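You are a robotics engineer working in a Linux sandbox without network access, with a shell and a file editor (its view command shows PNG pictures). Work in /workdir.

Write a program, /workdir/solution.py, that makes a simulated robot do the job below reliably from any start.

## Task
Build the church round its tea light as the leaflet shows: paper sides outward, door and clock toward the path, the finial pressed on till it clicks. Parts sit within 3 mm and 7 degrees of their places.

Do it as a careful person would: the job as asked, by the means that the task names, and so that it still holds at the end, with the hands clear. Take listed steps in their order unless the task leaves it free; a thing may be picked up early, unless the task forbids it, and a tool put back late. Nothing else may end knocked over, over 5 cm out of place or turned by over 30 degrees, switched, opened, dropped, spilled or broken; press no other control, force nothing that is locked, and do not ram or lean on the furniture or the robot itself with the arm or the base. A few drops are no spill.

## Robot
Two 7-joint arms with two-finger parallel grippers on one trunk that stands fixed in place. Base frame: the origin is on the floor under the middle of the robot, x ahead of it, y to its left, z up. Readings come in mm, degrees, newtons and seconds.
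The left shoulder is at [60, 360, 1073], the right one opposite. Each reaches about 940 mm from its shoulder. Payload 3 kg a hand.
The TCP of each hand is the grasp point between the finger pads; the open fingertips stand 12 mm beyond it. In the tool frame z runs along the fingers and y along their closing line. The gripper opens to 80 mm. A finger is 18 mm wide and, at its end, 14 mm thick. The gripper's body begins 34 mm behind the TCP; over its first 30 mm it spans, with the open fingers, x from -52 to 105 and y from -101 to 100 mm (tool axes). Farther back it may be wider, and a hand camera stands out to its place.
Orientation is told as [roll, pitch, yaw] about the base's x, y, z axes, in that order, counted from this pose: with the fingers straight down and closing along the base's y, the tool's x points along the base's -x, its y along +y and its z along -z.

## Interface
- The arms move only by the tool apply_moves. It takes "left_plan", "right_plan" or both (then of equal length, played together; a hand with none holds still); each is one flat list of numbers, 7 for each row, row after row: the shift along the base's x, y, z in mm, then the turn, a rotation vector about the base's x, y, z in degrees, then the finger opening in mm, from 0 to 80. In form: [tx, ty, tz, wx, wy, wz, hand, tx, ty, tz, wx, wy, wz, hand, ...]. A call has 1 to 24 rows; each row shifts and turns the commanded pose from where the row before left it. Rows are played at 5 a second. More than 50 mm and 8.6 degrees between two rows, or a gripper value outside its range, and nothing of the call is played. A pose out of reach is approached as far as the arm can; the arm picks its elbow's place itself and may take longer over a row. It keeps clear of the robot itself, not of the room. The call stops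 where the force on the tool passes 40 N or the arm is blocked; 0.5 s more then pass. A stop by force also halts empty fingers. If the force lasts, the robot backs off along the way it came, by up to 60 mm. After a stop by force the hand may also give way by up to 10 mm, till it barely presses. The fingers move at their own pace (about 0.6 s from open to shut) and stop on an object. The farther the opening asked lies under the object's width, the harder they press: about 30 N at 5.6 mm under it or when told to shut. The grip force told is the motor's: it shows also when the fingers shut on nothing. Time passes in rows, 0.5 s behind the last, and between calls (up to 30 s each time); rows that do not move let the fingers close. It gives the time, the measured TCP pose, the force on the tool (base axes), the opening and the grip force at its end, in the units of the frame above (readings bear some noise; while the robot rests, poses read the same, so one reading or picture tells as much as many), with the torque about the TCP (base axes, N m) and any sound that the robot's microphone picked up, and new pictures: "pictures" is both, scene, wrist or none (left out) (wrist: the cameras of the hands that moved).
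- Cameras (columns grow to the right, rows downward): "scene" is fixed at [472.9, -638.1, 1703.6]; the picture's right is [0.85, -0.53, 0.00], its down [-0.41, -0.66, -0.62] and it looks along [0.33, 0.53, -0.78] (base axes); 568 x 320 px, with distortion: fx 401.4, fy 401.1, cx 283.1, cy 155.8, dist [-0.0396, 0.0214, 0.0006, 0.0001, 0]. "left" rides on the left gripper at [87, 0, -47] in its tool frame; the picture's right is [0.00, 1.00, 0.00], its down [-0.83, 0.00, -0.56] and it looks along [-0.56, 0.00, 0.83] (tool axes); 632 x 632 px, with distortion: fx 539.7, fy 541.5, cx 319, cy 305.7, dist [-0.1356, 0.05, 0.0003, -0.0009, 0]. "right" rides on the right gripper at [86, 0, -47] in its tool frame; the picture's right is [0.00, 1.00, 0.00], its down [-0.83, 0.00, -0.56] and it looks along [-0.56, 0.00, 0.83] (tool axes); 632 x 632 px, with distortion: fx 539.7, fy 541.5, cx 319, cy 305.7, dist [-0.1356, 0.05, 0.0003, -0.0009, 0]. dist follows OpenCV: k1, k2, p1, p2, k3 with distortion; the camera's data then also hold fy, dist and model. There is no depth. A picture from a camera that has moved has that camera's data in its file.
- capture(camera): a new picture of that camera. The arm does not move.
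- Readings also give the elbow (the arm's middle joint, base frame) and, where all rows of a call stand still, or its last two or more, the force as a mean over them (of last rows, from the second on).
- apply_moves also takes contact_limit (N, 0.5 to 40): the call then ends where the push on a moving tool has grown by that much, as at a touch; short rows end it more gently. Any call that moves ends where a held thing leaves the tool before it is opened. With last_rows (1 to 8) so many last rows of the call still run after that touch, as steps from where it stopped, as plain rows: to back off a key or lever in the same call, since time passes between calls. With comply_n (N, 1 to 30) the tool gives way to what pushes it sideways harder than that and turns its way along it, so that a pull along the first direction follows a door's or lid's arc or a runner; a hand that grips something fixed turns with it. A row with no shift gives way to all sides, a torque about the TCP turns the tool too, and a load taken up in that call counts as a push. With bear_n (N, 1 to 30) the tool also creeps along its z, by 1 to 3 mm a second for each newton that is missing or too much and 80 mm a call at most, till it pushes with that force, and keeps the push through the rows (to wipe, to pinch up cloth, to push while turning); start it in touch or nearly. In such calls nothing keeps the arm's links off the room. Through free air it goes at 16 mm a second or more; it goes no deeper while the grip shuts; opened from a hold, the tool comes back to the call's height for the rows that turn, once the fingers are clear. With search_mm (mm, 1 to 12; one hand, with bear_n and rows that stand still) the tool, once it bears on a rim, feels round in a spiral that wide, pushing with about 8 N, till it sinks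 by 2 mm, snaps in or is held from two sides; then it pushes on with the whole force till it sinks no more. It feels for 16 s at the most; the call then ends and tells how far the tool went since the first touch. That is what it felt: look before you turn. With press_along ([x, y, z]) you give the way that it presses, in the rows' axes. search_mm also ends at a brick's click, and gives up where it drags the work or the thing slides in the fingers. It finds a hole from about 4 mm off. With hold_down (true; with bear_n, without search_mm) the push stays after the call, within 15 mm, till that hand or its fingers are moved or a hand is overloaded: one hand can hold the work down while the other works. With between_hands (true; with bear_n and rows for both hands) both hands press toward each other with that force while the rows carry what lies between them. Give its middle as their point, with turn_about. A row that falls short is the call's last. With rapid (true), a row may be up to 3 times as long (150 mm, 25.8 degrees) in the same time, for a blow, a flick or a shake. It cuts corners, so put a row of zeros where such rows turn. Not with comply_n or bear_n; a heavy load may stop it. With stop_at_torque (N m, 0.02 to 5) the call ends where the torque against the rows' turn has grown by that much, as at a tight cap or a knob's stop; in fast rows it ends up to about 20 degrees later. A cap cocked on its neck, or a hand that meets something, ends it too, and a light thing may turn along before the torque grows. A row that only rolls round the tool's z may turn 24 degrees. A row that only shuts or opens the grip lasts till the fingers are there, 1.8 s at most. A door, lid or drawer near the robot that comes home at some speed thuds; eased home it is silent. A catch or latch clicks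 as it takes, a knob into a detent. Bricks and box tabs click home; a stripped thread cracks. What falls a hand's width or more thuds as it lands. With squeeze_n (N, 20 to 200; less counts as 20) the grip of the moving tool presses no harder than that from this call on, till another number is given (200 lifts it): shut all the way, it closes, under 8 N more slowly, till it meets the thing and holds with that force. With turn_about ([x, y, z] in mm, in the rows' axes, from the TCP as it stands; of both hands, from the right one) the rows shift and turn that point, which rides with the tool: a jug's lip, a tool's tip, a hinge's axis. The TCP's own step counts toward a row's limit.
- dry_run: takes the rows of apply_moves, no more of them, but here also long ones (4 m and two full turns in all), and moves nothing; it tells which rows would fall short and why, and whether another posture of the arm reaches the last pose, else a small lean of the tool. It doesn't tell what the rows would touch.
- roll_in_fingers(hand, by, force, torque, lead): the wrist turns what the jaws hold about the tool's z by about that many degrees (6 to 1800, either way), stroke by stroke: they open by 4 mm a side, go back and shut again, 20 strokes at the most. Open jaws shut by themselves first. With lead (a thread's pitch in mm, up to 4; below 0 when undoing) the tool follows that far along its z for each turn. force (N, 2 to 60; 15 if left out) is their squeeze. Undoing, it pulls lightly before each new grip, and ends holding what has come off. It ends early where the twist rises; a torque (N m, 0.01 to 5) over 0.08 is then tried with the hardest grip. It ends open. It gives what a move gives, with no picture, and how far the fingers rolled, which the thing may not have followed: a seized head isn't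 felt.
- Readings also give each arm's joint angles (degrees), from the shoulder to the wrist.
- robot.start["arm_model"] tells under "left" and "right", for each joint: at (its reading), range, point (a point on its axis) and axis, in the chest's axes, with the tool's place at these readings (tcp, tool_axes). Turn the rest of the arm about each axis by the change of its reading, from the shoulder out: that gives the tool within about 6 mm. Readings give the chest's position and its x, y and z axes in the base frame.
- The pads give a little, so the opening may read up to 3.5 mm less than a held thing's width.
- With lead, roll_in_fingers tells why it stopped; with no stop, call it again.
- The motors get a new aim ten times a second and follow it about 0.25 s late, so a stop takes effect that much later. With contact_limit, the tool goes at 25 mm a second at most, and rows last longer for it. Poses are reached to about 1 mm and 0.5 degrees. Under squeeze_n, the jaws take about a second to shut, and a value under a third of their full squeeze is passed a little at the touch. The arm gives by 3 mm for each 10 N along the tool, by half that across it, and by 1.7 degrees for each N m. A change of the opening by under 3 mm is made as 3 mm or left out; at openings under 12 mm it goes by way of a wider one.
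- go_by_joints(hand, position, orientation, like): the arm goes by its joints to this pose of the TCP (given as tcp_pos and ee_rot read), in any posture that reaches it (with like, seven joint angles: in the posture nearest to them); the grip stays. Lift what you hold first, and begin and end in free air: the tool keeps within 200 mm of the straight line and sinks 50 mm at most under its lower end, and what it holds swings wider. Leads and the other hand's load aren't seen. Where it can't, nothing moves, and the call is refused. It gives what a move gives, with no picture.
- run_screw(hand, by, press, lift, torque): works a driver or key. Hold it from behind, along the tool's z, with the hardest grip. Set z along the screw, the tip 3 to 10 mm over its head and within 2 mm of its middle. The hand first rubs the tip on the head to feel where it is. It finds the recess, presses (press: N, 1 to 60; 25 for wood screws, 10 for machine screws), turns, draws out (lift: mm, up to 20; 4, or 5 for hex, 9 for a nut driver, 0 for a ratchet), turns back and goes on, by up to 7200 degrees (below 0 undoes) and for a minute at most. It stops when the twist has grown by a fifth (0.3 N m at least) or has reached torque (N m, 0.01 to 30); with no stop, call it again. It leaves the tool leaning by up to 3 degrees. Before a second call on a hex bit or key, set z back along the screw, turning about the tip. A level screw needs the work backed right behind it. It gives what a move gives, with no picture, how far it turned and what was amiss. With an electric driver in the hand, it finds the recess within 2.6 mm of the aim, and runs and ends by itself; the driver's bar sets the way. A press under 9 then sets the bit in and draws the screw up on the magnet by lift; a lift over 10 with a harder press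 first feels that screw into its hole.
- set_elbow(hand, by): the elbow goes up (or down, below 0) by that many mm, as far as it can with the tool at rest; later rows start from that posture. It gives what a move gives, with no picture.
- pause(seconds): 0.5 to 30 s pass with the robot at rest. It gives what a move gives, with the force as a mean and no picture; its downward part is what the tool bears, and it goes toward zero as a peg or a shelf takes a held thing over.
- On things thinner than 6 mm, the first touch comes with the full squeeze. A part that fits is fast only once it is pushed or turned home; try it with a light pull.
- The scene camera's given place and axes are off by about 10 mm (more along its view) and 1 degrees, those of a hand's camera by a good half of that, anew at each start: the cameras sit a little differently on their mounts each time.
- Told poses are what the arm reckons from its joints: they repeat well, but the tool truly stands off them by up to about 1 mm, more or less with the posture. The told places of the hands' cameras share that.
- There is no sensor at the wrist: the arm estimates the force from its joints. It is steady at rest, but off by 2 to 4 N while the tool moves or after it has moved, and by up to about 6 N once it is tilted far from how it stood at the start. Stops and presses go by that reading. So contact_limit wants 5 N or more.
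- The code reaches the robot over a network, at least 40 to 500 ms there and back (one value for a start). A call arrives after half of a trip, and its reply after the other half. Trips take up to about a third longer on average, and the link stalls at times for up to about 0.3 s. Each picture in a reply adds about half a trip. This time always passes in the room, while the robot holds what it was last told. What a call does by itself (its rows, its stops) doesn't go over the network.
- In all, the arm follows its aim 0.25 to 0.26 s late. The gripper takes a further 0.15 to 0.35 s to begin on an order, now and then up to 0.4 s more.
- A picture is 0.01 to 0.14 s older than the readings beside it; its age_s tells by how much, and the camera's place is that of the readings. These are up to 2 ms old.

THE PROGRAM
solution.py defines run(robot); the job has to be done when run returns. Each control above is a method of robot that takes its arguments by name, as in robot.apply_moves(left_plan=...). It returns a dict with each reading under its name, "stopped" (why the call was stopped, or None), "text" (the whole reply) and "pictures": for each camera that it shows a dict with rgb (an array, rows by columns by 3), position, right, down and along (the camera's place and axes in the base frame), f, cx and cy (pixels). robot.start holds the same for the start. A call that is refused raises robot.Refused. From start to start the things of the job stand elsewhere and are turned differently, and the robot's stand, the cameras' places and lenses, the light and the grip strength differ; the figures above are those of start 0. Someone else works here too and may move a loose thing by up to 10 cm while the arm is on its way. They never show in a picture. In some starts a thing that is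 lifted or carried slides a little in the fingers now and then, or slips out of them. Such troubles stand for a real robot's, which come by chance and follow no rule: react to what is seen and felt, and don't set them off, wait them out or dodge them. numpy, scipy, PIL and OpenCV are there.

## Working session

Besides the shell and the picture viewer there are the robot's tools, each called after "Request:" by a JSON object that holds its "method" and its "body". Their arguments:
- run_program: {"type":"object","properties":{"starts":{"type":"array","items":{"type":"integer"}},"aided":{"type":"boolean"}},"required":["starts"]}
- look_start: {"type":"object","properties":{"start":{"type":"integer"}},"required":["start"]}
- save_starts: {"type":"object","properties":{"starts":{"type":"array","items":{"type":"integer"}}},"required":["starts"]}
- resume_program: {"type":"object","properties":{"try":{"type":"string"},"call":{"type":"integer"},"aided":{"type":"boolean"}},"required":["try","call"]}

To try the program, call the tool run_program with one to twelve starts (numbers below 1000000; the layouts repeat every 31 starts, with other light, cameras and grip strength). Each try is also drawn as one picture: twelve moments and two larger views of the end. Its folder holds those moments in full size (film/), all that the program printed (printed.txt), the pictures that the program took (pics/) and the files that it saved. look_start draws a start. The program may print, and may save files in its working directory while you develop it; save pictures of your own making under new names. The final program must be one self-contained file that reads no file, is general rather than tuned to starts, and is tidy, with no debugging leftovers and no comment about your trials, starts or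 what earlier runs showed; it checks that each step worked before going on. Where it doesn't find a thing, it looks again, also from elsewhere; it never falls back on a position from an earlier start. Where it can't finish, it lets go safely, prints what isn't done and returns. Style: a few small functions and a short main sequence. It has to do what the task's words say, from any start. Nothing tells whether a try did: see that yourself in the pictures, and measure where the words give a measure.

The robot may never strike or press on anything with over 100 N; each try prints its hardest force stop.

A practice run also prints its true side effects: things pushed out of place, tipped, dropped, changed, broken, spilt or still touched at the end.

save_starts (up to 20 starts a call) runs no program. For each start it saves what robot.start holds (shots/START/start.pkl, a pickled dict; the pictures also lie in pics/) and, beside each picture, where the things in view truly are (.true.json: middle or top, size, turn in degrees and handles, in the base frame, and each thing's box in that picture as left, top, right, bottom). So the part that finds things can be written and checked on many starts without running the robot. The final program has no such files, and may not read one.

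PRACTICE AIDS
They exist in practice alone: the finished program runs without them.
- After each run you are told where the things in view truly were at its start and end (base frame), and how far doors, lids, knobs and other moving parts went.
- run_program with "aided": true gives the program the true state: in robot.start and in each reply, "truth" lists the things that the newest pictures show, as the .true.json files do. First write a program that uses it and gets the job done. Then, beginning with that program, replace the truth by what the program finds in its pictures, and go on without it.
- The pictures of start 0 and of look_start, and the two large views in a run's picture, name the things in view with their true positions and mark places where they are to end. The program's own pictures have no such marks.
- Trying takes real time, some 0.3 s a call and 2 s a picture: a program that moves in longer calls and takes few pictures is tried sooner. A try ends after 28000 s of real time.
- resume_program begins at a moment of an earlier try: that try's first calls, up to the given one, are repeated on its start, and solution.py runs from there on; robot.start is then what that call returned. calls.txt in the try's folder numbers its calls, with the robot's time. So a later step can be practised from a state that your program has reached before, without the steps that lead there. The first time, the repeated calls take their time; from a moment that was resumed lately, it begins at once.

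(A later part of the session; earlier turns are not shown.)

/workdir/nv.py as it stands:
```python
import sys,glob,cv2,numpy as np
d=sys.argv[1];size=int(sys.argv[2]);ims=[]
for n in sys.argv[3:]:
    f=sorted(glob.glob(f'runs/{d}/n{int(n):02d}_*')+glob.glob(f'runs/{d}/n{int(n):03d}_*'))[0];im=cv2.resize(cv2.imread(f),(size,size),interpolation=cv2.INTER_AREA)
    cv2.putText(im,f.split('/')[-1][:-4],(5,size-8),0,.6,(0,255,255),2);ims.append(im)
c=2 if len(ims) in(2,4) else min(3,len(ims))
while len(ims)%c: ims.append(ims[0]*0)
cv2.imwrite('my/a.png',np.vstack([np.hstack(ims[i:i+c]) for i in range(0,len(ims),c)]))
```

```bash
cd /workdir && cat src/p8_carry.py src/p9_main.py | head -c 29900
```

```text
# ---------------------------------------------------------------- planning a carry

Pick = collections.namedtuple("Pick", "arm grip start posture")
Put = collections.namedtuple("Put", "end posture seated")
NO_CARRY = (np.inf, None, None)
PICK_RISE = 65
TIPPING = 24


def depth_of(thing, seated):
    return thing.depth if seated else 12 * thing.flat


def picks(bench, room, thing, start):
    """All ways to take a part that stands at a pose, by arm: their costs and the picks."""
    choice, found = thing.grips_at(start), {}
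    for arm in (arm for arm in bench.arms if arm.calibrated):
        options = zip(choice, *grasp_options(arm, room, choice, start @ thing.turns, thing.spare, PICK_RISE))
        found[arm] = [(cost + grip.cost, Pick(arm, grip, tool @ inv(grip.pose), posture))
                      for grip, cost, tool, posture in options if cost < np.inf]
    return {arm: options for arm, options in found.items() if options}


def best_carry(room, thing, ways, end, seated):
    """The easiest of the ways to take a part that also brings it to a pose: its cost, the pick and the put."""
    best = NO_CARRY
    for arm, options in ways.items():
        costs, plans = zip(*options)
        choice, rise = [plan.grip for plan in plans], depth_of(thing, seated) + 15
        puts, tools, postures = grasp_options(arm, room, choice, end @ thing.turns, 3.5, rise)
        i = (puts + costs).argmin()
        best = min(best, (puts[i] + costs[i], plans[i], Put(tools[i] @ inv(choice[i].pose), postures[i], seated)),
                   key=first)
    return best


def stands(bench, room, thing, tip):
    """Free places where a part can be put, leaning by the angle tip: for a wall in the holder, else where
    the kit lay or on the base."""
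    if thing.flat:
        rest = thing.laid(pose(pitch=tip)) @ pose((0, 0, 16 * (tip != 0 and thing.shape is not WALL)))
        return [slot @ rest for slot in empty_slots(bench, thing)]
    places = [(a + b) / 2 for a in bench.places for b in bench.places if np.linalg.norm(a - b) < 200]
    places = list({tuple(np.rint(place[:2] / 35)): np.r_[place[:2], bench.table] for place in places}.values())
    places += [carry(bench.base.T, (x, y, 20)) for x in (-98, 98) for y in (20, 50) if tip == 0]
    back = unit(np.cross(thing.last[:3, 2], UP)) * (lean(thing.last) - tip)
    rest = thing.laid(twist(np.r_[0, 0, 0, back]) @ thing.last)
    yaws = range(0, 360 if tip else 360 // len(thing.turns), 45)
    poses = np.array([pose(place, yaw=yaw) @ rest for place in places for yaw in yaws])
    return list(poses[~room.hits(spread(raised(poses, 11), skins(thing.shape.solids, 8)), 14)])


def stand_tips(thing):
    """The angles at which a part may be put down. One that lay can be laid again or, if squat, left to tip upright."""
    if lean(thing.last) < 40:
        return (0,)
    return (0, *thing.tips[:1 + thing.flat]) + (TIPPING,) * (thing.shape in (TEA_LIGHT, CLOCK, BELFRY))


def awkwardness(bench, thing, points):
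    """How hard it is to grip at points: for the things that tower near them, and for being far from the arms."""
    tops = np.vstack([carry(T, skins(shape.solids, 8)) for shape, T in bench.standing(thing)])
    steep = [max((tops[:, 2] - bench.table) / (np.hypot(*(tops - point)[:, :2].T) + 20)) for point in points]
    far = np.min([np.linalg.norm(points - arm.chain.points[0], axis=1) for arm in bench.arms if arm.calibrated], 0)
    return steep + (far - 740).clip(0) / 60


def direct_carry(bench, thing, seat):
    """The carry straight to a part's seat."""
    room = bench.room(thing)
    return best_carry(room, thing, picks(bench, room, thing, thing.T), seat, True)


def staged_carry(bench, thing, seat):
    """The carry to a stand from which another grip can take the part on to its seat."""
    room, best, followed = bench.room(thing), NO_CARRY, 0
    ways = picks(bench, room, thing, thing.T)
    options = [stand for tip in stand_tips(thing) for stand in stands(bench, room, thing, tip)]
    for tried, stand in enumerate(sorted(options, key=lambda T: gap(T, thing.T)[0] + gap(T, seat)[0])):
        cost, pick_plan, put_plan = best_carry(room, thing, ways, stand, False)
        if cost < best[0]:
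            cost += best_carry(room, thing, picks(bench, room, thing, stand), seat, True)[0]
            best, followed = min(best, (cost, pick_plan, put_plan), key=first), followed + 1
        if best[0] < 2 + tried / 2 or followed > 40:
            break
    return best


def easing_carry(bench, thing, _):
    """The carry to a stand where a part leans less or has more room, though the way on is not yet known."""
    room = bench.room(thing)
    ways = picks(bench, room, thing, thing.T)
    options = [thing.T] + [stand for tip in stand_tips(thing) for stand in stands(bench, room, thing, tip)]
    middles = np.array([carry(T, thing.shape.middle) for T in options])
    badness = awkwardness(bench, thing, middles) + np.array([lean(T) for T in options]) / 20
    better = [options[i] for i in badness.argsort() if badness[i] < badness[0] - 0.4]
    carries = (best_carry(room, thing, ways, stand, False) for stand in better)
    return next((plan for plan in carries if plan[0] < np.inf), NO_CARRY)


def plan_carry(bench, thing):
    """The next pick and put for a part, if any. It changes places with its like, if that one is easier to bring."""
    twins = [part for part in bench.parts if part.shape is thing.shape and not part.done]
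    for cramped in (False, True):
        thing.cramped = cramped
        for planner in [direct_carry] * (not thing.unsure) + [staged_carry] + [easing_carry] * cramped:
            cost, pick_plan, put_plan, twin = min(
                ((*planner(bench, twin, bench.base.T @ thing.seat), twin) for twin in twins), key=first)
            if cost < np.inf:
                note("plan", thing.name, arm=pick_plan.arm.name[0].upper() if thing.cramped else pick_plan.arm.name[0], cost=cost, tilt=round(180 - lean(pick_plan.grip.pose)), via=not put_plan.seated)
                thing.T, twin.T, thing.on, twin.on = twin.T, thing.T, twin.on, thing.on
                thing.last, twin.last = twin.last, thing.last
                return pick_plan, put_plan
    return None


def plan_put(bench, arm, seated):
    """A put for the load as it is held now: into its seat, if that is asked for and in reach, else on a stand."""
    thing, room = arm.load, bench.room()
    for tip in ([None] if seated else []) + list(stand_tips(thing)):
        ends = [bench.base.T @ thing.seat] if tip is None else stands(bench, room, thing, tip)
        ends = (np.reshape(ends, (-1, 1, 4, 4)) @ thing.turns).reshape(-1, 4, 4)
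        ends = ends[abs((ends @ inv(arm.hold))[:, 2, 1]) < 0.45]
        cost, postures = rate(arm, room, ends @ inv(arm.hold), arm.opening + 7, depth_of(thing, tip is None) + 15)
        cost += np.linalg.norm(ends[:, :3, 3] - thing.middle, axis=1) / 100
        note("replan", thing.name, cost=cost.min(initial=np.inf), tip=str(tip))
        if cost.min(initial=np.inf) < np.inf:
            return Put(ends[cost.argmin()], postures[cost.argmin()], tip is None)
    raise Trouble("there is no place to put it")


# ---------------------------------------------------------------- holding

SHOW = pose((450, 0, 1290)) @ DOWN


def squared(tool, T, hold):
    """How a part that is seen at T sits in the fingers, which let it differ from hold only in the pads' plane."""
    return twist(untwist(inv(tool) @ T @ inv(hold)) * [1, 0, 1, 0, 1, 0]) @ hold


def fit_hold(arm, view, span):
    """The hold within span of the known one that best explains a picture, and the share of edges that was found."""
    shape, pivot, starts = arm.load.shape, inv(arm.hold), [arm.tool @ arm.hold]
    fingers = [(hand_shape(round(arm.opening), False), arm.tool)]
    if span:
        guesses = [arm.tool @ twist(step) @ arm.hold for step in grid((span, 0, span, 0, 40, 0), (8, 1, 8, 1, 10, 1))]
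        starts += search([view], shape, guesses, pivot, grid((4, 0, 4, 0, 5, 0), (1, 1, 1, 1, 2.5, 1)), 2, fingers, 5)
    T, share = best_fit([view], shape, starts, pivot, (3, 0.5, 3, 0.2, 3, 0.2), fingers)
    note("hold", arm.load.name, [view], shape, T, fingers, share=share, step=untwist(inv(arm.tool) @ T @ pivot)[[0, 2, 4]])
    return squared(arm.tool, T, arm.hold), share


def watch_hold(arm, view):
    """Follow a slide of the load by the hand's own camera, which sees walls only edge-on and trees not well."""
    thing, edge_on = arm.load, arm.opening < 10
    if thing.shape is TREE:
        return
    hold, share = fit_hold(arm, view, 0)
    if share < 0.62 and not edge_on:
        hold, share = max((hold, share + 0.1), fit_hold(arm, view, 8), key=lambda pair: pair[1])
    off = max(gap(inv(hold), inv(arm.hold)))
    if share < (0.72 * 0.85 ** thing.misses if edge_on else 0.45) or off > (5 if edge_on else 7):
        thing.misses += edge_on
        raise Trouble("it has slid in the fingers")
    if share > 0.6 and off > 1 and not edge_on:
        arm.hold = hold


def measure_hold(bench, arm):
    """Measure how the load sits in the fingers; a wall or a tree is shown to the other hand's camera.
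    Gives whether the hold is still a sure one."""
    watcher = bench.other(arm)
    if watcher.calibrated and (arm.opening < 10 or arm.load.shape is TREE):
        travel(bench, arm, posture_of(arm, SHOW))
        sight = sights(carry(arm.tool @ arm.hold, arm.load.shape.middle), 290, [-50], [-90 * watcher.side])[0]
        watcher.parked = False
        swing_over(watcher, bench.airspace(), posture_of(watcher, sight))
        view = watcher.look()
    else:
        view = arm.look()
    hold, share = fit_hold(arm, view, 24 if arm.load.flat else 16 if arm.load.shape is TREE else 8)
    keep("shown", arm, view, bench)
    seen, slide = share > (0.55 if arm.load.flat else 0.4), gap(inv(hold), inv(arm.hold))
    if seen and max(slide) > 1.5:
        arm.hold = hold
    return seen and slide[0] < 10


# ---------------------------------------------------------------- pushing a part that no grip can reach

PUSHERS = np.array([pose(pitch=tilt, yaw=yaw) @ DOWN for tilt in (0, -22, 22, -45, 45) for yaw in range(0, 360, 20)])


def free_slides(bench, thing, points):
    """The shifts by which a part's points can slide without nearing the table's edge, the most helpful first."""
    known = np.vstack([carry(T, shape.corners) for shape, T in bench.standing()] + bench.places)
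    shifts = np.vstack([circle(length, 0) for length in (35, 70, 105)])
    swept = points + np.linspace(0.3, 1, 12)[:, None, None, None] * shifts[:, None]
    free = bench.room(thing).heights(swept, 0).max((0, 2)) < points[:, 2].min() + 4
    free &= Solid([(x, y, z) for x, y, _ in known for z in (0, 2000)]).distance(thing.middle + shifts) < 0
    badness = awkwardness(bench, thing, thing.middle + shifts) + np.linalg.norm(shifts, axis=1) / 300
    return shifts[free][badness[free].argsort()]


def plan_push(bench, thing):
    """The arm, its posture above the start, the tool's start and the shift of the most helpful push."""
    points, room, clear = carry(thing.T, skins(thing.shape.solids, 4)), bench.room(), bench.room(thing)
    fingers = spread(PUSHERS, skins(hand_shape(0, False).solids, 3))
    rise = points[:, 2].min() + 3 - fingers[..., 2].min(1)
    low = fingers[..., 2] + rise[:, None] < points[:, 2].max() + 2
    for shift in free_slides(bench, thing, points):
        way, tools = unit(shift), PUSHERS.copy()
        back = np.where(low, fingers @ way, -99).max(1) - ((points - thing.middle) @ way).min() + 3
        tips = thing.middle * [1, 1, 0] - np.outer(back, way) + np.outer(rise, UP)
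        tools[:, :3, 3] = tips - np.outer(8 * PUSHERS[:, :3, 2] @ np.cross(UP, way), np.cross(UP, way))
        for arm in sorted((arm for arm in bench.arms if arm.calibrated), key=lambda arm: arm.parked):
            cost, postures = rate(arm, room, tools, 0, PICK_RISE)
            for share in (0.33, 0.67, 1):
                cost[cost < np.inf] += rate(arm, clear, pose(share * shift) @ tools[cost < np.inf], 0, 0)[0]
            if cost.min() < np.inf:
                return arm, postures[cost.argmin()], tools[cost.argmin()], shift
    raise Lost("it is out of reach", thing, weight=4)


def push_aside(bench, thing):
    """Slide a part to a freer place with the shut fingers. It then has to be looked for."""
    arm, posture, tool, shift = plan_push(bench, thing)
    note("push", thing.name, arm=arm.name, shift=shift, tilt=180 - lean(tool))
    travel(bench, arm, posture, 0)
    thing.lost = True
    arm.descend(tool)
    thing.last = pose(shift) @ thing.T
    arm.go(pose(shift) @ tool, 4, contact_limit=8)
    arm.go(pose(-4 * unit(shift)) @ arm.aim)
    arm.go(backed(arm.aim, PICK_RISE))
    raise Lost("it is out of reach", thing, weight=2)


# ---------------------------------------------------------------- picking and putting

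NEAR_MISSES = (0, 2, -2, 4, -4)


def pick(bench, thing, plan):
    """Measure a part from above, take it and lift it."""
    arm, turn, hold, low = plan.arm, inv(thing.T) @ plan.start, inv(plan.grip.pose), carry(thing.T, 25 * UP)
    views = look_from(bench, slant(low), low, 210) if thing.shape is TREE else []
    travel(bench, arm, plan.posture, plan.grip.width + 2 * thing.spare)
    views.append(arm.look())
    keep("pick", arm, views[-1], bench, thing)
    refit(bench, bench.holder if thing.on is bench.holder else thing, views, 10, 0.36 if thing.shape is TREE else 0.7)
    take_stock(bench, views, thing)
    if any(part.lost for part in bench.parts):
        raise Trouble("a part has been moved")
    tool = thing.T @ turn @ plan.grip.pose
    if not all(arm.move(backed(tool, height), 5, contact_limit=8) for height in (45, 6, 0)):
        bench.snags.append(tool)
        raise Lost("the fingers met something", thing, thing.on or thing)
    arm.set_grip(0)
    note("grip", thing.name, opening=arm.opening)
    if not -4 < arm.opening - plan.grip.width < 2:
        raise Lost("the fingers did not close on it", thing, thing.on or thing)
    arm.load, arm.hold = thing, squared(arm.tool, thing.T @ turn, hold)
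    thing.T, thing.on = None, None
    arm.go(raised(tool, PICK_RISE), 10)


def push_down(arm, level):
    """Go down gently till the tool is at a level or gets no farther; gives how far short it came to rest."""
    short = np.inf
    for _ in range(4):
        arm.move(raised(arm.aim, level - 2.5 - arm.aim[2, 3]), 3, contact_limit=7)
        before, short = short, arm.tool[2, 3] - level
        note("down", "", short=short, push=arm.push, stop=bool(arm.reply["stopped"]))
        if short < 2 or before - short < 0.7:
            break
    return short


def lower(arm, tool, depth):
    """Line the load up over the mouth of its place, feel through that, and go on till it is depth deep;
    gives how far short it came to rest."""
    for height in (9, 6, 4, 3, 3, 3, 3):
        arm.descend(raised(tool, depth + height))
        if height < 5 and np.linalg.norm(((arm.tool - tool) @ arm.hold)[:2, 3]) < 0.45:
            break
    free = arm.push
    for _ in range(16):
        arm.move(raised(arm.aim, -1), 2)
        if arm.tool[2, 3] < tool[2, 3] + depth - 4:
            note("mouth", "", tries=_, push=arm.push - free)
            return push_down(arm, tool[2, 3])
        if arm.push > free + 6.5:
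            break
    note("rim", "", deep=tool[2, 3] + depth - arm.tool[2, 3], push=arm.push - free)
    return max(arm.tool[2, 3] - tool[2, 3], depth - 4)


def insert(bench, arm, plan):
    """Measure the load's place and lower the load into it, feeling round it on a miss; gives the part's pose."""
    thing, depth = arm.load, depth_of(arm.load, plan.seated)
    anchor = bench.named(thing.anchor) if plan.seated else bench.holder
    place = inv(anchor.T) @ plan.end
    for miss in NEAR_MISSES[:5 if thing.shape is TREE else 3]:
        view = arm.look()
        keep("hover", arm, view, bench)
        watch_hold(arm, view)
        refit(bench, anchor, [view], 4, 0.55)
        end = anchor.T @ place
        tool = pose(miss * np.cross(arm.tool[:3, 1], UP)) @ end @ inv(arm.hold)
        short = lower(arm, tool, depth)
        if short < min(5 + depth / 10, depth - 4.5):
            return end
        if short > depth + 2.5:
            break
        arm.go(raised(arm.aim, tool[2, 3] + depth + 15 - arm.aim[2, 3]), 5)
    raise Trouble("it does not go in")


def press(arm, floor, clicks):
    """Push down by small steps till the push is hard, the tool has sunk to the floor, or, which gives True,
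    more than so many clicks have been heard."""
    for _ in range(24):
        if arm.clicks > clicks or arm.push > 28 or arm.tool[2, 3] < floor:
            break
        arm.move(raised(arm.aim, -1), 1)
        note("press", "", over=arm.tool[2, 3] - floor, push=arm.push, clicks=arm.clicks)
    arm.move(raised(arm.aim, max(0, arm.push) / 5), 2)
    return arm.clicks > clicks


def let_go(arm):
    arm.load = None
    arm.set_grip(arm.opening + 9)
    arm.go(raised(arm.aim, 45), 10)


def put(bench, arm, plan):
    """Bring the load to its seat or to a stand, let it go, and see that it stands there."""
    thing, end = arm.load, plan.end
    travel(bench, arm, plan.posture)
    clicks = arm.clicks
    if plan.seated or thing.flat:
        end = insert(bench, arm, plan)
    else:
        push_down(arm, (end @ inv(arm.hold))[2, 3] - 2)
    if thing.shape is FINIAL and plan.seated:
        bench.clicked = press(arm, (end @ inv(arm.hold))[2, 3] - 2, clicks)
    bench.shift(thing, end)
    thing.on = bench.base if plan.seated else bench.holder if thing.flat else None
    let_go(arm)
    view = arm.look()
    keep("placed", arm, view, bench, thing)
    thing.lost = thing.unsure or abs(lean(end) - TIPPING) < 5
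    if plan.seated:
        thing.done = settled(bench, thing, [view])


def press_home(bench, finial):
    """Press the finial on with the shut fingers, their tips or their sides, till it clicks."""
    ways = [pose((0, 6, 42)) @ DOWN] + [pose((0, 6, 40), pitch=tilt) @ DOWN for tilt in (-90, 90)]
    tools, options = (finial.T @ finial.turns[:, None] @ np.array(ways)).reshape(-1, 4, 4), []
    for arm in (arm for arm in bench.arms if arm.calibrated):
        cost, postures = rate(arm, bench.room(finial), tools, 0, 25)
        options.append((cost.min() + arm.parked, arm, tools[cost.argmin()], postures[cost.argmin()]))
    cost, arm, tool, posture = min(options, key=first)
    if cost == np.inf:
        raise Trouble("its top is out of reach")
    travel(bench, arm, posture, 0)
    clicks = arm.clicks
    arm.move(raised(tool, 1), 2, contact_limit=8)
    bench.clicked = press(arm, tool[2, 3] - 3, clicks)
    arm.go(raised(arm.aim, 25), 10)
# ---------------------------------------------------------------- the job


def back_off(bench):
    """After a mishap, bring the hands up, the empty ones open."""
    for arm in bench.arms:
        if not arm.parked:
            if not arm.load:
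                arm.set_grip(max(arm.grip, arm.opening + 10))
            if arm.tool[2, 3] < bench.table + 340:
                arm.move(raised(arm.aim, 30), 10)


def regain(bench, thing):
    """Find a lost thing: a part on its seat, if it was last seen there, else wherever it is."""
    if thing.seat is None:
        return hunt(bench, thing)
    seat = bench.base.T @ thing.seat
    if np.linalg.norm((carry(seat, thing.shape.middle) - thing.middle)[:2]) < 15:
        bench.shift(thing, seat)
        thing.on, thing.done = bench.base, settled(bench, thing, [])
    if thing.lost:
        retrieve(bench, thing)


def advance(bench, part, mishaps):
    """Take the next step toward having a part in its seat; mishaps counts those with it so far."""
    loaded = [arm for arm in bench.arms if arm.load]
    lost = [thing for thing in bench.things if thing.lost]
    if lost:
        regain(bench, lost[0])
    elif loaded:
        sure = measure_hold(bench, loaded[0]) and not part.unsure
        put(bench, loaded[0], plan_put(bench, loaded[0], sure and loaded[0].load is part and mishaps % 2 == 1))
    elif part.done:
        press_home(bench, part)
    elif plans := plan_carry(bench, part):
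        pick_plan, put_plan = plans
        if not put_plan.seated:
            take_stock(bench, look_from(bench, UP, put_plan.end[:3, 3], 400))
        pick(bench, part, pick_plan)
        put(bench, pick_plan.arm, put_plan)
    else:
        push_aside(bench, part)


def undone(bench):
    return [part for part in bench.parts if not part.done or (part.shape is FINIAL and not bench.clicked)]


def build(bench):
    """Seat the parts in their order, trying again after a mishap."""
    steps, mishaps = collections.Counter(), collections.Counter()
    while undone(bench):
        part = undone(bench)[0]
        steps[part] += 1
        try:
            advance(bench, part, mishaps[part])
        except Trouble as trouble:
            note("TROUBLE", part.name, why=str(trouble))
            mishaps[part] += trouble.weight
            if mishaps[part] > 9:
                raise Trouble(f"{part.name}: {trouble}") from trouble
            with contextlib.suppress(Lost):
                back_off(bench)
        if steps[part] > 24:
            raise Trouble(f"{part.name}: it does not stay in its place")


def review(bench):
    """Look once more at the finial, which tops all the tower, and at the first tree, and mend what is amiss."""
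    for part in bench.named("finial"), bench.named("first tree"):
        part.lost, part.done = True, False
    build(bench)


def set_down(bench, arm):
    """Lay the load down on a free place where the kit lay."""
    room = bench.room()
    tools = np.array([pose(np.r_[place[:2], bench.table + 20]) @ DOWN for place in bench.places])
    cost, postures = rate(arm, room, tools, 80, 130)
    if cost.min() < np.inf:
        travel(bench, arm, postures[cost.argmin()])
        arm.move(tools[cost.argmin()], 3, contact_limit=7)
        let_go(arm)


def clear_hands(bench):
    for arm in sorted(bench.arms, key=lambda arm: arm.parked):
        with contextlib.suppress(Trouble):
            if arm.load:
                set_down(bench, arm)
    for arm in bench.arms:
        with contextlib.suppress(Trouble):
            park(bench, arm)


def run(robot):
    bench = Bench(robot)
    try:
        survey(bench)
        build(bench)
        review(bench)
    except Trouble as trouble:
        print(f"Not done: {', '.join(part.name for part in undone(bench))} ({trouble}).")
    clear_hands(bench)
```

```bash
cd /workdir && tail -n 62 src/p7_bench.py; cat src/p5_arm.py; cat x_log.py x_inj.py
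```

```text
    find_base(bench)
    bearing = np.degrees(np.arctan2(bench.base.T[1, 3], bench.base.T[0, 3]))
    views = [look_along(bench, side * b) for side in (-1, 1) for b in range(8, 90, 20) if abs(side * b - bearing) < 38]
    find_leaflets(bench, views)
    for arm in bench.arms[::-1]:
        calibrate(bench, arm)
    if not any(arm.calibrated for arm in bench.arms):
        raise Trouble("no camera could be measured")
    bench.shift(bench.base, bench.base.T)
    find_leaflets(bench, views)
    order = [HOLDER, WALL, DOOR_GABLE, BLUE_GABLE, ROOF, SPIRE, BELFRY, TEA_LIGHT, FINIAL, CLOCK, TREE]
    for thing in sorted([bench.holder] + bench.parts, key=lambda thing: order.index(thing.shape)):
        if not seek(bench, thing, views, bench.base.T[:3, 3], 540, 0.65):
            hunt(bench, thing)
    bench.places = [part.T[:3, 3] for part in bench.parts]


# ---------------------------------------------------------------- measuring anew


def measure(bench, thing, views, span, rise=0):
    """The best pose of a thing within span of where it was, and how well its edges and its paints show there."""
    shape, pivot, others = thing.shape, level_pivot(thing.shape, thing.T), bench.around(thing)
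    if thing is bench.holder:
        shape, others = bench.whole(thing), bench.around(thing, *bench.riders(thing))
    turn = 0 if len(thing.turns) > 4 and lean(thing.T) < 20 else min(2 * span, 40 * span / np.ptp(shape.corners))
    starts = search(views, shape, [thing.T], pivot, grid((span, span, rise, 0, 0, turn), (1, 1, 2, 1, 1, 2)), 2, others)
    T, share = best_fit(views, shape, [thing.T] + starts, pivot, (3, 3, 0.3, 0.01, 0.01, 3), others)
    paint = likeness(views, shape, T, others)[0]
    note("measure", thing.name, views, shape, T, others, share=share, paint=paint, step=gap(thing.T, T))
    return T, share, paint


def refit(bench, thing, views, span, least):
    """Measure a thing anew. It is lost if less than a least share of its edges shows; each miss asks for less."""
    if thing.shape is TREE:
        share, T = locate(views, TREE, [thing.T], bench.around(thing), (span, span, 0, 0, 0, 0))
        note("tree", thing.name, views, TREE, T, [], share=share, step=gap(thing.T, T))
    else:
        T, share, _ = measure(bench, thing, views, span)
    if share < least * 0.85 ** thing.misses:
        thing.misses += 1
        raise Lost(f"the {thing.name} is not where it was", thing, thing.on or thing)
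    bench.shift(thing, T)


def settled(bench, thing, views):
    """Whether a part stands where it was put. Doubt is met with more pictures."""
    middle, seen = carry(thing.T, thing.shape.middle), []
    outward = unit((middle - bench.base.T[:3, 3]) * [1, 1, 0])
    for side in (slant(middle) + outward, UP + outward, None):
        if views:
            for span in (0, 4):
                T, share, paint = measure(bench, thing, views, span, 2 * span)
                if share + paint > 1.1 and gap(T, thing.T)[0] < 3.5:
                    return True
                seen.append((share + paint, T))
        views = [] if side is None else look_from(bench, side, middle, 260)
    merit, T = max(seen, key=first, default=(0, thing.T))
    bench.shift(thing, T)
    thing.lost = merit < 1.1
    return False
# ---------------------------------------------------------------- arms

BALL = unit(np.array([p for p in np.ndindex(5, 5, 5) if 0 in p or 4 in p]) - 2.0)
FOREARM = ((0, 0, 55), (0, 40, 55), (0, 80, 53), (55, 90, 42), (105, 85, 42), (155, 60, 48), (210, 20, 58),
           (265, 0, 60), (320, 0, 60), (375, 0, 60))


class Trouble(Exception):
    """A step did not go as planned. The weight tells how much of the patience for a part that uses up."""

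    def __init__(self, why, weight=1):
        super().__init__(why)
        self.weight = weight


class Lost(Trouble):
    """A thing is not where it was thought to be, and has to be looked for."""

    def __init__(self, why, *things, weight=1):
        super().__init__(why, weight)
        for thing in things:
            thing.lost = True


class Chain:
    """An arm's kinematics, for many postures at once."""

    def __init__(self, model, chest):
        self.zero = np.array(model["at"], float)
        self.points = carry(chest, model["point"])
        self.axes = unit(np.array(model["axis"], float)) @ chest[:3, :3].T
        self.home = chest @ frame(model["tcp"], model["tool_axes"])
        low, high = np.array(model["range"], float).T
        self.low = np.maximum(low + 5, [-160, -70, -65, 33, -115, -20, -360])
        self.high = np.minimum(high - 5, [160, 85, 65, 165, 115, 170, 360])

    def forward(self, joints):
        """Tool poses, and the points and axes of the joints."""
        turn, shift, points, axes = np.eye(3)[None], np.zeros((len(joints), 3)), [], []
        for angle, point, axis in zip((joints - self.zero).T, self.points, self.axes):
            points.append(turn @ point + shift)
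            axes.append(turn @ axis + 0 * shift)
            turn = turn @ Rotation.from_rotvec(np.outer(angle, axis), degrees=True).as_matrix()
            shift = points[-1] - turn @ point
        tools = np.tile(np.eye(4), (len(joints), 1, 1))
        tools[:, :3, :3], tools[:, :3, 3] = turn, shift
        return tools @ self.home, np.stack(points, 1), np.stack(axes, 1)

    def follow(self, targets, joints, rounds=16):
        """Postures for the targets, reached from the given ones, and which of them got there."""
        joints, reached, busy = np.array(joints, float), np.zeros(len(targets), bool), np.arange(len(targets))
        for _ in range(rounds):
            now, wanted = joints[busy], targets[busy]
            tools, points, axes = self.forward(now)
            turn = Rotation.from_matrix(wanted[:, :3, :3] @ tools[:, :3, :3].transpose(0, 2, 1))
            error = np.hstack([wanted[:, :3, 3] - tools[:, :3, 3], 3 * turn.as_rotvec(degrees=True)])
            reached[busy] = np.linalg.norm(error, axis=1) < 0.5
            slopes = np.concatenate([np.radians(np.cross(axes, tools[:, None, :3, 3] - points)), 3 * axes], 2)
            ease = np.tile([1, 1, 0.15, 1, 0.6, 1, 1], (len(now), 1))
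            for _ in range(2):
                eased = slopes * ease[..., None]
                step = (eased @ np.linalg.solve(slopes.transpose(0, 2, 1) @ eased + 0.1 * np.eye(6),
                                                error[..., None]))[..., 0]
                ease[((now >= self.high) & (step > 0)) | ((now <= self.low) & (step < 0))] = 1e-4
            step *= np.minimum(1, 25 / (abs(step).max(1, keepdims=True) + 1e-9))
            joints[busy] = np.where(reached[busy, None], now, np.clip(now + step, self.low, self.high))
            busy = busy[~reached[busy]]
            if not len(busy):
                break
        return joints, reached

    def strain(self, joints):
        """How awkward postures are: near their limits, stretched or twisted."""
        room = np.minimum(joints - self.low, self.high - joints)
        return (np.clip(1 - room / 20, 0, 1) ** 2).sum(1) * 2 + (joints[:, 2] / 50) ** 2 + (joints[:, 4] / 90) ** 2

    def outline(self, joints):
        """Tool poses, and points on balls that stand for the forearm and the wrist."""
        tools, points, axes = self.forward(joints)
        wrist, down = points[:, 5], tools[:, :3, 2]
        along = axes[:, 4] * np.sign(self.axes[4] @ (self.points[5] - self.points[3]))
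        inward = unit(np.cross(points[:, 6] - wrist, down)) * np.sign(self.axes[0, 2])
        balls = [(wrist - back * along + aside * inward, radius) for back, aside, radius in FOREARM]
        balls += [(tools[:, :3, 3] - back * down, 46) for back in (150, 190, 230, 260)]
        return tools, np.concatenate([centre[:, None] + radius * BALL for centre, radius in balls], 1)

    def solve(self, targets, barred=None):
        """The easiest posture for each target and its strain, which is infinite where there is none."""
        reach = targets[:, :3, 3] - 200 * targets[:, :3, 2] - self.points[0]
        swing = np.degrees(np.arctan2(reach[:, 1], reach[:, 0])) * np.sign(self.axes[0, 2])
        seeds = np.array([[-0.6 * elbow, 20, elbow, 90, 0, 70, wrist] for elbow in (0, -40, 40)
                          for wrist in (-160, -45, 70)])[:, None] + np.outer(swing, np.eye(7)[0])
        joints, reached = self.follow(np.tile(targets, (len(seeds), 1, 1)), seeds.reshape(-1, 7), 20)
        if barred and reached.any():
            reached[reached] = ~barred(joints[reached])
        strain = np.where(reached, self.strain(joints), np.inf).reshape(len(seeds), -1)
        return joints.reshape(seeds.shape)[strain.argmin(0), np.arange(len(targets))], strain.min(0)


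class Arm:
    """One arm with its gripper. Its camera stands at tool @ mount and its load, if any, at tool @ hold.
    Moves count from aim, the commanded pose, which is kept in step with the readings.
    Bumps are the postures in which it has met something on its way."""

    def __init__(self, robot, name):
        start, picture = robot.start, robot.start["pictures"][name]
        self.robot, self.name, self.side = robot, name, 1 if name == "left" else -1
        self.chain = Chain(start["arm_model"][name], frame(start["chest position"], start["chest axes"]))
        self.calibrated, self.parked, self.load, self.hold, self.aim, self.clicks = False, False, None, None, None, 0
        self.bumps = np.zeros((0, 7))
        self.read(start)
        self.mount = inv(self.tool) @ frame(picture["position"], [picture[k] for k in ("right", "down", "along")])
        self.grip = min(80.0, self.opening)

    def read(self, reply):
        self.reply = reply
        self.tool = pose(reply[f"{self.name}_tcp_pos"], *reply[f"{self.name}_ee_rot"]) @ DOWN
        self.joints = np.array(reply[f"{self.name}_joint angles"], float)
        self.opening = float(reply[f"{self.name}_opening"])
        self.push = float(reply[f"{self.name}_contact_force"][2])
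        self.clicks += any(sound in str(reply.get("heard")) for sound in ("snap", "click"))
        if reply["stopped"] or "out of reach" in reply["text"] or self.aim is None:
            self.aim = self.tool.copy()
        elif abs(self.push) < 8:
            self.aim = self.aim @ twist(0.6 * untwist(inv(self.aim) @ self.tool))
        if self.load and (self.opening < 1.5 or "left the tool" in str(reply["stopped"])):
            thing, self.load = self.load, None
            thing.last = self.tool @ self.hold
            raise Lost("it slipped out of the fingers", thing)

    def trace(self, poses, **options):
        """Pass through poses, one a row; False if the move was stopped."""
        for done in range(0, len(poses), 24):
            plan = []
            for T in poses[done:done + 24]:
                plan += [*(T - self.aim)[:3, 3].tolist(), *untwist(T @ inv(self.aim))[3:].tolist(), self.grip]
                self.aim = T.copy()
            try:
                self.read(self.robot.apply_moves(**{f"{self.name}_plan": plan}, **options))
            except self.robot.Refused as refusal:
                self.aim = self.tool.copy()
                raise Trouble(f"a move was refused: {refusal}") from refusal
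            if self.reply["stopped"]:
                return False
        return True

    def move(self, T, pace, **options):
        """Go straight to a pose at pace mm a row; False if the move was stopped."""
        way, (length, angle) = untwist(inv(self.aim) @ T), gap(self.aim, T)
        count = 1 + int(max(length / pace, angle / min(7, pace / 2)))
        return self.trace([self.aim @ twist(way * (i + 1) / count) for i in range(count)], **options)

    def go(self, T, pace=15.0, **options):
        if max(gap(self.aim, T)) > 0.1 and not self.move(T, pace, **options):
            raise Trouble(f"the {self.name} hand met something")

    def descend(self, T):
        """Go to a pose through air that should be free, ready to stop at a touch."""
        self.go(T, 5, contact_limit=12)

    def swing(self, joints):
        """Go by the joints into a posture or, if the robot refuses that, by rows along the same way."""
        far = abs(joints - self.joints).max()
        if far < 1:
            return
        tool = self.chain.forward(joints[None])[0][0]
        angles = Rotation.from_matrix((tool @ DOWN)[:3, :3]).as_euler("xyz", degrees=True)
        try:
            reply = self.robot.go_by_joints(hand=self.name, position=tool[:3, 3].tolist(),
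                                            orientation=angles.tolist(), like=joints.tolist())
            self.aim = tool
            self.read(reply)
        except self.robot.Refused:
            note("refused", self.name, at=self.joints.round(), to=joints.round())
            self.trace(self.chain.forward(np.linspace(self.joints, joints, int(far / 1.5) + 3)[1:])[0])
        if self.reply["stopped"]:
            self.bumps = np.vstack([self.bumps, self.joints])
            raise Trouble(f"the {self.name} arm met something")

        self.grip = float(np.clip(opening, 0, 80))
        self.trace([self.aim])

    def look(self):
        self.trace([self.aim] * 2, pictures="wrist")
        picture = self.reply["pictures"].get(self.name) or self.robot.capture(camera=self.name)["pictures"][self.name]
        return View(picture, self.tool, self.mount, [(hand_shape(round(self.opening), False), self.tool)])
import sys,pickle,time,traceback
sys.stdout=open('log.txt','w',buffering=1)
np.set_printoptions(precision=1,suppress=True,linewidth=200)
LIMIT=[time.process_time()+520];NOTES=[];KEPT=[];LAST={}
def keep(when,arm,view,bench,thing=None):
    thing=thing or arm.load
    KEPT.append(dict(when=when,name=thing.name,n=len(NOTES),pic=dict(rgb=view.rgb,f=view.focal[0],fy=view.focal[1],cx=view.centre[0],cy=view.centre[1],dist=view.dist),vtool=view.tool,mount=view.mount.copy(),
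        tool=arm.tool,hold=arm.hold,opening=arm.opening,arm=arm.name,truth=LAST.get('truth'),things=[(t.name,None if t.T is None else t.T.copy()) for t in bench.things]))
    if when in('hover','shown'):
        T=arm.tool@arm.hold;sh=arm.load.shape;m=carry(T,sh.middle)
        c=[t for t in LAST.get('truth',[]) if 'size' in t and abs(t['size'][2]-np.ptp(sh.corners[:,2]))<1.5]
        if c:
            t=min(c,key=lambda t:np.linalg.norm(t['centre']-m))
            if abs(t['centre']-m).max()>2.2 or abs(t['tilt']-lean(T))>1.6: print('  SLID',np.round(t['centre']-m,1),'tilt',t['tilt'],round(lean(T)))
    if when=='placed':
        sh=thing.shape;m=carry(thing.T,sh.middle);c=[t for t in LAST.get('truth',[]) if 'size' in t and abs(t['size'][2]-np.ptp(sh.corners[:,2]))<1.5]
        if c:
            t=min(c,key=lambda t:np.linalg.norm(t['centre']-m))
            if abs(t['centre']-m).max()>2.5 or t['tilt']>2: print('  OFF',np.round(t['centre']-m,1),'tilt',t['tilt'])
class Logged:
    def __init__(s,r): s.r=r;s.start=r.start;s.Refused=r.Refused;s.f=open('moves.txt','w',buffering=1);s.n=0;s.seen={};s.t=open('tape.pkl','wb');pickle.dump(dict(r.start),s.t)
    def __getattr__(s,k):
        def call(**a):
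            if time.process_time()>LIMIT[0]: raise RuntimeError('cpu limit')
            try: r=getattr(s.r,k)(**a)
            except s.Refused: pickle.dump((k,None),s.t);raise
            pickle.dump((k,dict(r)),s.t);s.t.flush();s.n+=1;h=a.get('hand') or a.get('camera') or ('left' if 'left_plan' in a else 'right');LAST['n']=s.n
            print(s.n,k[:5],h,r.get('t'),r.get(h+'_tcp_pos'),r.get(h+'_ee_rot'),r.get(h+'_joint angles'),r.get(h+'_opening'),r.get(h+'_contact_force'),r.get('heard',''),(r['stopped'] or '')[:90],file=s.f)
            if r.get('heard'): print('  HEARD',r['heard'],s.n)
            if 'out of reach' in r['text']: print('  REACH',s.n)
            if r.get('pictures') and r.get('truth'):
                LAST['truth']=r['truth']
                print('   truth',[(t['name'],t['centre'],t['yaw'],t['tilt']) for t in r['truth'] if 'size' in t and 'tilt' in t],file=s.f)
                for t in r['truth']:
                    if 'size' not in t or 'centre' not in t or t['name'] in('window wall','snowy tree','leaflet'): continue
                    c=np.array(t['centre']);o=s.seen.get(t['name']);inhand=any(np.linalg.norm(c-r[g+'_tcp_pos'])<70 and r[g+'_grip_force']>8 for g in('left','right'))
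                    if o is not None and not inhand and np.linalg.norm(o-c)>7: print('  MOVED',t['name'],o,c,'tilt',t.get('tilt'),'call',s.n)
                    s.seen[t['name']]=None if inhand else c
            return r
        return call
def fmt(b): return b if isinstance(b,(str,bool)) else np.round(b,1) if np.ndim(b) else round(float(b),2)
def note(kind,name,views=(),shape=None,T=None,others=(),**k):
    if kind in('plan','replan','TROUBLE','push'): print(kind,name,LAST.get('n'),*[fmt(b) for b in k.values()])
    elif kind not in('base','cal','tips','seek','identify','painted') or (k.get('share',1)<.6 and kind!='base'): print(' ',len(NOTES) if views else '',kind,*[fmt(b) for b in k.values()],name if kind=='seek' else '')
    for v in views if T is not None else ():
        px=v.edges(shape,T,others)[1]
        im=cv2.resize(np.ascontiguousarray(v.rgb[:,:,::-1]),None,fx=1.5,fy=1.5,interpolation=cv2.INTER_CUBIC)
        for p in px: cv2.circle(im,tuple(np.round(((p+.5)*1.5-.5)*16).astype(int)),14,(255,0,255),-1,cv2.LINE_AA,4)
        cv2.imwrite(f'n{len(NOTES):03d}_{kind}_{name.replace(" ","_")}.jpg',im[::-1,::-1]);NOTES.append(0)
plain_run=run
def run(robot):
    t0=time.process_time()
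    try: plain_run(Logged(robot))
    except Exception: print('CRASH',traceback.format_exc()[-700:])
    print('cpu',round(time.process_time()-t0))
    pickle.dump(KEPT,open('kept.pkl','wb'))
# drop injector: lets go of the load after a given path length
class Dropper(Logged):
    def __init__(s,r):
        super().__init__(r);s.left=None;s.pos={h:np.array(r.start[h+'_tcp_pos']) for h in('left','right')};s.rot={h:r.start[h+'_ee_rot'] for h in s.pos};s.hand=None;s.gripv=0
    def got(s,r):
        for h in s.pos: s.pos[h]=np.array(r[h+'_tcp_pos']);s.rot[h]=r[h+'_ee_rot']
        s.last=r
        if 'left the tool' in str(r['stopped']): s.left=None
        return r
    def drop(s,h,rows):
        rows=np.array(rows,float).reshape(-1,7);cum=np.cumsum(np.linalg.norm(rows[:,:3],axis=1));i=int(np.searchsorted(cum,s.left))
        i0=max(0,i-1);rows=rows[:i+2];rows[i0:,6]=min(80,s.last[h+'_opening']+7);s.left=None
        for k in range(0,len(rows),24): r=Logged.__getattr__(s,'apply_moves')(**{h+'_plan':rows[k:k+24].ravel().tolist()})
        r=dict(r);r['stopped']='the held thing left the tool';print('  INJECT at',r[h+'_tcp_pos']);return s.got(r)
    def apply_moves(s,**a):
        h='left' if 'left_plan' in a else 'right'
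        if s.left is not None and h==s.hand:
            d=np.linalg.norm(np.reshape(a[h+'_plan'],(-1,7))[:,:3],axis=1).sum()
            if d>=s.left: return s.drop(h,a[h+'_plan'])
            s.left-=d
        return s.got(Logged.__getattr__(s,'apply_moves')(**a))
    def go_by_joints(s,**a):
        h=a['hand']
        if s.left is not None and h==s.hand:
            A=pose(s.pos[h],*s.rot[h]);B=pose(a['position'],*a['orientation']);d=gap(A,B)[0]
            if d>=s.left:
                w=untwist(B@inv(A))[3:];n=int(max(d/22,np.linalg.norm(w)/7))+1
                return s.drop(h,[[*(B-A)[:3,3]/n,*w/n,0]]*n)
            s.left-=d
        return s.got(Logged.__getattr__(s,'go_by_joints')(**a))
DROPS={}
plain_go=Arm.go
def armed_go(arm,T,pace=15.0,**o):
    if arm.load and pace==10 and DROPS.get(arm.load.name) and arm.robot.left is None:
        arm.robot.left,arm.robot.hand=DROPS[arm.load.name].pop(0),arm.name;print('  WILL DROP',arm.load.name,round(arm.robot.left))
    return plain_go(arm,T,pace,**o)
Arm.go=armed_go
plain_let_go=let_go
def let_go(arm):
    arm.robot.left=None;plain_let_go(arm)
def seed_of(robot): return int(abs(np.asarray(robot.start['pictures']['scene']['rgb'],float).sum()))%100000
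```

```bash
cd /workdir && for s in 2 3; do echo == $s; grep -nE "^(plan|TROUBLE|MOVED|INJECT|push|Not|gone|replan|SLID|OFF|refused)|closer" runs/042_start$s/log.txt | sed -E 's/ +/ /g' | cut -c1-170 | head -70; done
```

```text
== 2
15:plan tea light 48 r 0.0 0.0 False
19:TROUBLE tea light 53 a part has been moved
26: 19 closer 0.93 0.0 [ 608.8 -325.3 909.9] 
27:plan tea light 83 r 0.0 0.0 False
33:TROUBLE tea light 99 it slipped out of the fingers
46: 23 closer 0.53 136.0 [924.8 -88.5 951.8] 
95:TROUBLE tea light 334 the tea light is nowhere to be seen
104: 39 closer 0.5 136.0 [ 928.1 -100.5 955.9] 
139: 49 closer 0.54 136.0 [896.6 131.8 956.1] 
154:TROUBLE tea light 577 the tea light is nowhere to be seen
155:Not done tea light: the tea light is nowhere to be seen
156:plan first window wall 577 l 1.25 30.0 False
164:plan second window wall 611 l 2.58 30.0 False
172:plan blue window gable 646 l 0.38 0.0 False
182:plan red door gable 687 l 0.0 0.0 False
191:plan roof 717 r 0.0 0.0 False
199:plan clock block 753 l 0.0 0.0 False
203:TROUBLE clock block 762 a part has been moved
252:TROUBLE clock block 997 the belfry is nowhere to be seen
== 3
15:plan tea light 51 r 0.0 0.0 False
23:TROUBLE tea light 65 it slipped out of the fingers
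30: 19 closer 0.89 137.14 [ 610.3 -223.1 937.3] 
31:plan tea light 95 R 4.91 135.0 True
40:TROUBLE tea light 104 the tea light is not where it was
46: 22 closer 0.9 137.63 [ 610.4 -223.2 937.5] 
53: 24 closer 0.93 0.0 [ 721.6 -309.1 911. ] 
54:plan tea light 166 R 4.84 135.0 True
69:push tea light 196 right [33.8 9.1 0. ] 45.0
70:TROUBLE tea light 206 it is out of reach
78: 27 closer 0.88 90.0 [ 733. -458.3 929.5] 
79:push tea light 234 right [-30.3 -17.5 0. ] 22.0
80:TROUBLE tea light 242 it is out of reach
88: 29 closer 0.91 90.0 [ 725.4 -464.1 929.6] 
89:push tea light 275 right [-33.8 -9.1 0. ] 22.0
90:TROUBLE tea light 283 it is out of reach
98: 31 closer 0.92 90.0 [ 705. -467.4 929.3] 
99:push tea light 317 right [30.3 17.5 0. ] 0.0
100:TROUBLE tea light 328 it is out of reach
101:Not done tea light: it is out of reach
102:plan first window wall 328 l 1.26 30.0 False
111:plan second window wall 368 l 2.58 30.0 False
119:plan blue window gable 403 l 0.57 0.0 False
128:plan red door gable 442 l 0.0 0.0 False
137:plan roof 472 r 0.0 0.0 False
146:plan clock block 506 r 0.0 0.0 False
155:plan belfry 540 r 0.0 0.0 False
163:plan spire 575 r 1.15 30.0 False
169:TROUBLE spire 589 it slipped out of the fingers
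175: 63 closer 0.92 107.0 [ 928.2 -332.9 932.2] 
179: 65 closer 0.89 90.0 [ 719. -462.9 929.5] 
180:plan spire 650 R 3.33 135.0 True
189:plan spire 677 r 3.65 75.0 False
199:plan finial 719 r 3.13 90.0 False
216:plan first tree 766 l 0.46 35.0 False
223:plan second tree 810 l 0.69 35.0 False
```

```bash
cd /workdir && sed -n 27,60p runs/042_start2/log.txt | sed -E 's/ +/ /g' | cut -c1-170; grep -n MOVED runs/042_start2/log.txt | sed -E 's/ +/ /g'| cut -c1-150; python3 nv.py 042_start2 420 20 21 22 23 24 25
```

```text
plan tea light 83 r 0.0 0.0 False
 20 measure 0.88 0.85 [0.4 0.9] 
 grip 36.7 
 WILL DROP tea light 336
 HEARD thud, thud 99
 INJECT at [699.7, -202.2, 1117.6]
TROUBLE tea light 99 it slipped out of the fingers
 HEARD thud 100
 MOVED battery tea light [ 707. -375. 928.] [ 563. -307. 928.] tilt 0 call 106
 MOVED belfry [ 575. -284. 934.] [ 699. -575. 17.] tilt 90 call 106
 stock roof 3.0 1.0 0.9 False 
 stock clock block 3.0 1.0 0.86 False 
 gone belfry 3.0 1.0 0.09 True 
 stock spire 3.0 1.0 0.83 False 
 stock finial 3.0 1.0 0.81 False 
 21 rummage 0.44 
 stock roof 3.0 1.0 0.89 False 
 stock finial 3.0 1.0 0.73 False 
 22 rummage 0.62 
 23 closer 0.53 136.0 [924.8 -88.5 951.8] 
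 stock roof 3.0 1.0 0.83 False 
 stock first tree 3.0 1.0 0.61 False 
 24 rummage 0.52 
 stock roof 3.0 1.0 0.87 False 
 stock spire 3.0 1.0 0.88 False 
 stock finial 3.0 1.0 0.85 False 
 25 rummage 0.23 
 stock roof 3.0 1.0 0.85 False 
 stock clock block 3.0 1.0 0.85 False 
 stock first tree 3.0 1.0 0.62 False 
 26 rummage 0.5 
 stock roof 3.0 1.0 0.88 False 
 stock clock block 3.0 1.0 0.87 False 
 stock spire 3.0 1.0 0.87 False 
16: MOVED spire [ 660. -319. 941.] [ 609. -325. 941.] tilt 0 call 53
35: MOVED battery tea light [ 707. -375. 928.] [ 563. -307. 928.] tilt 0 call 106
36: MOVED belfry [ 575. -284. 934.] [ 699. -575. 17.] tilt 90 call 106
```

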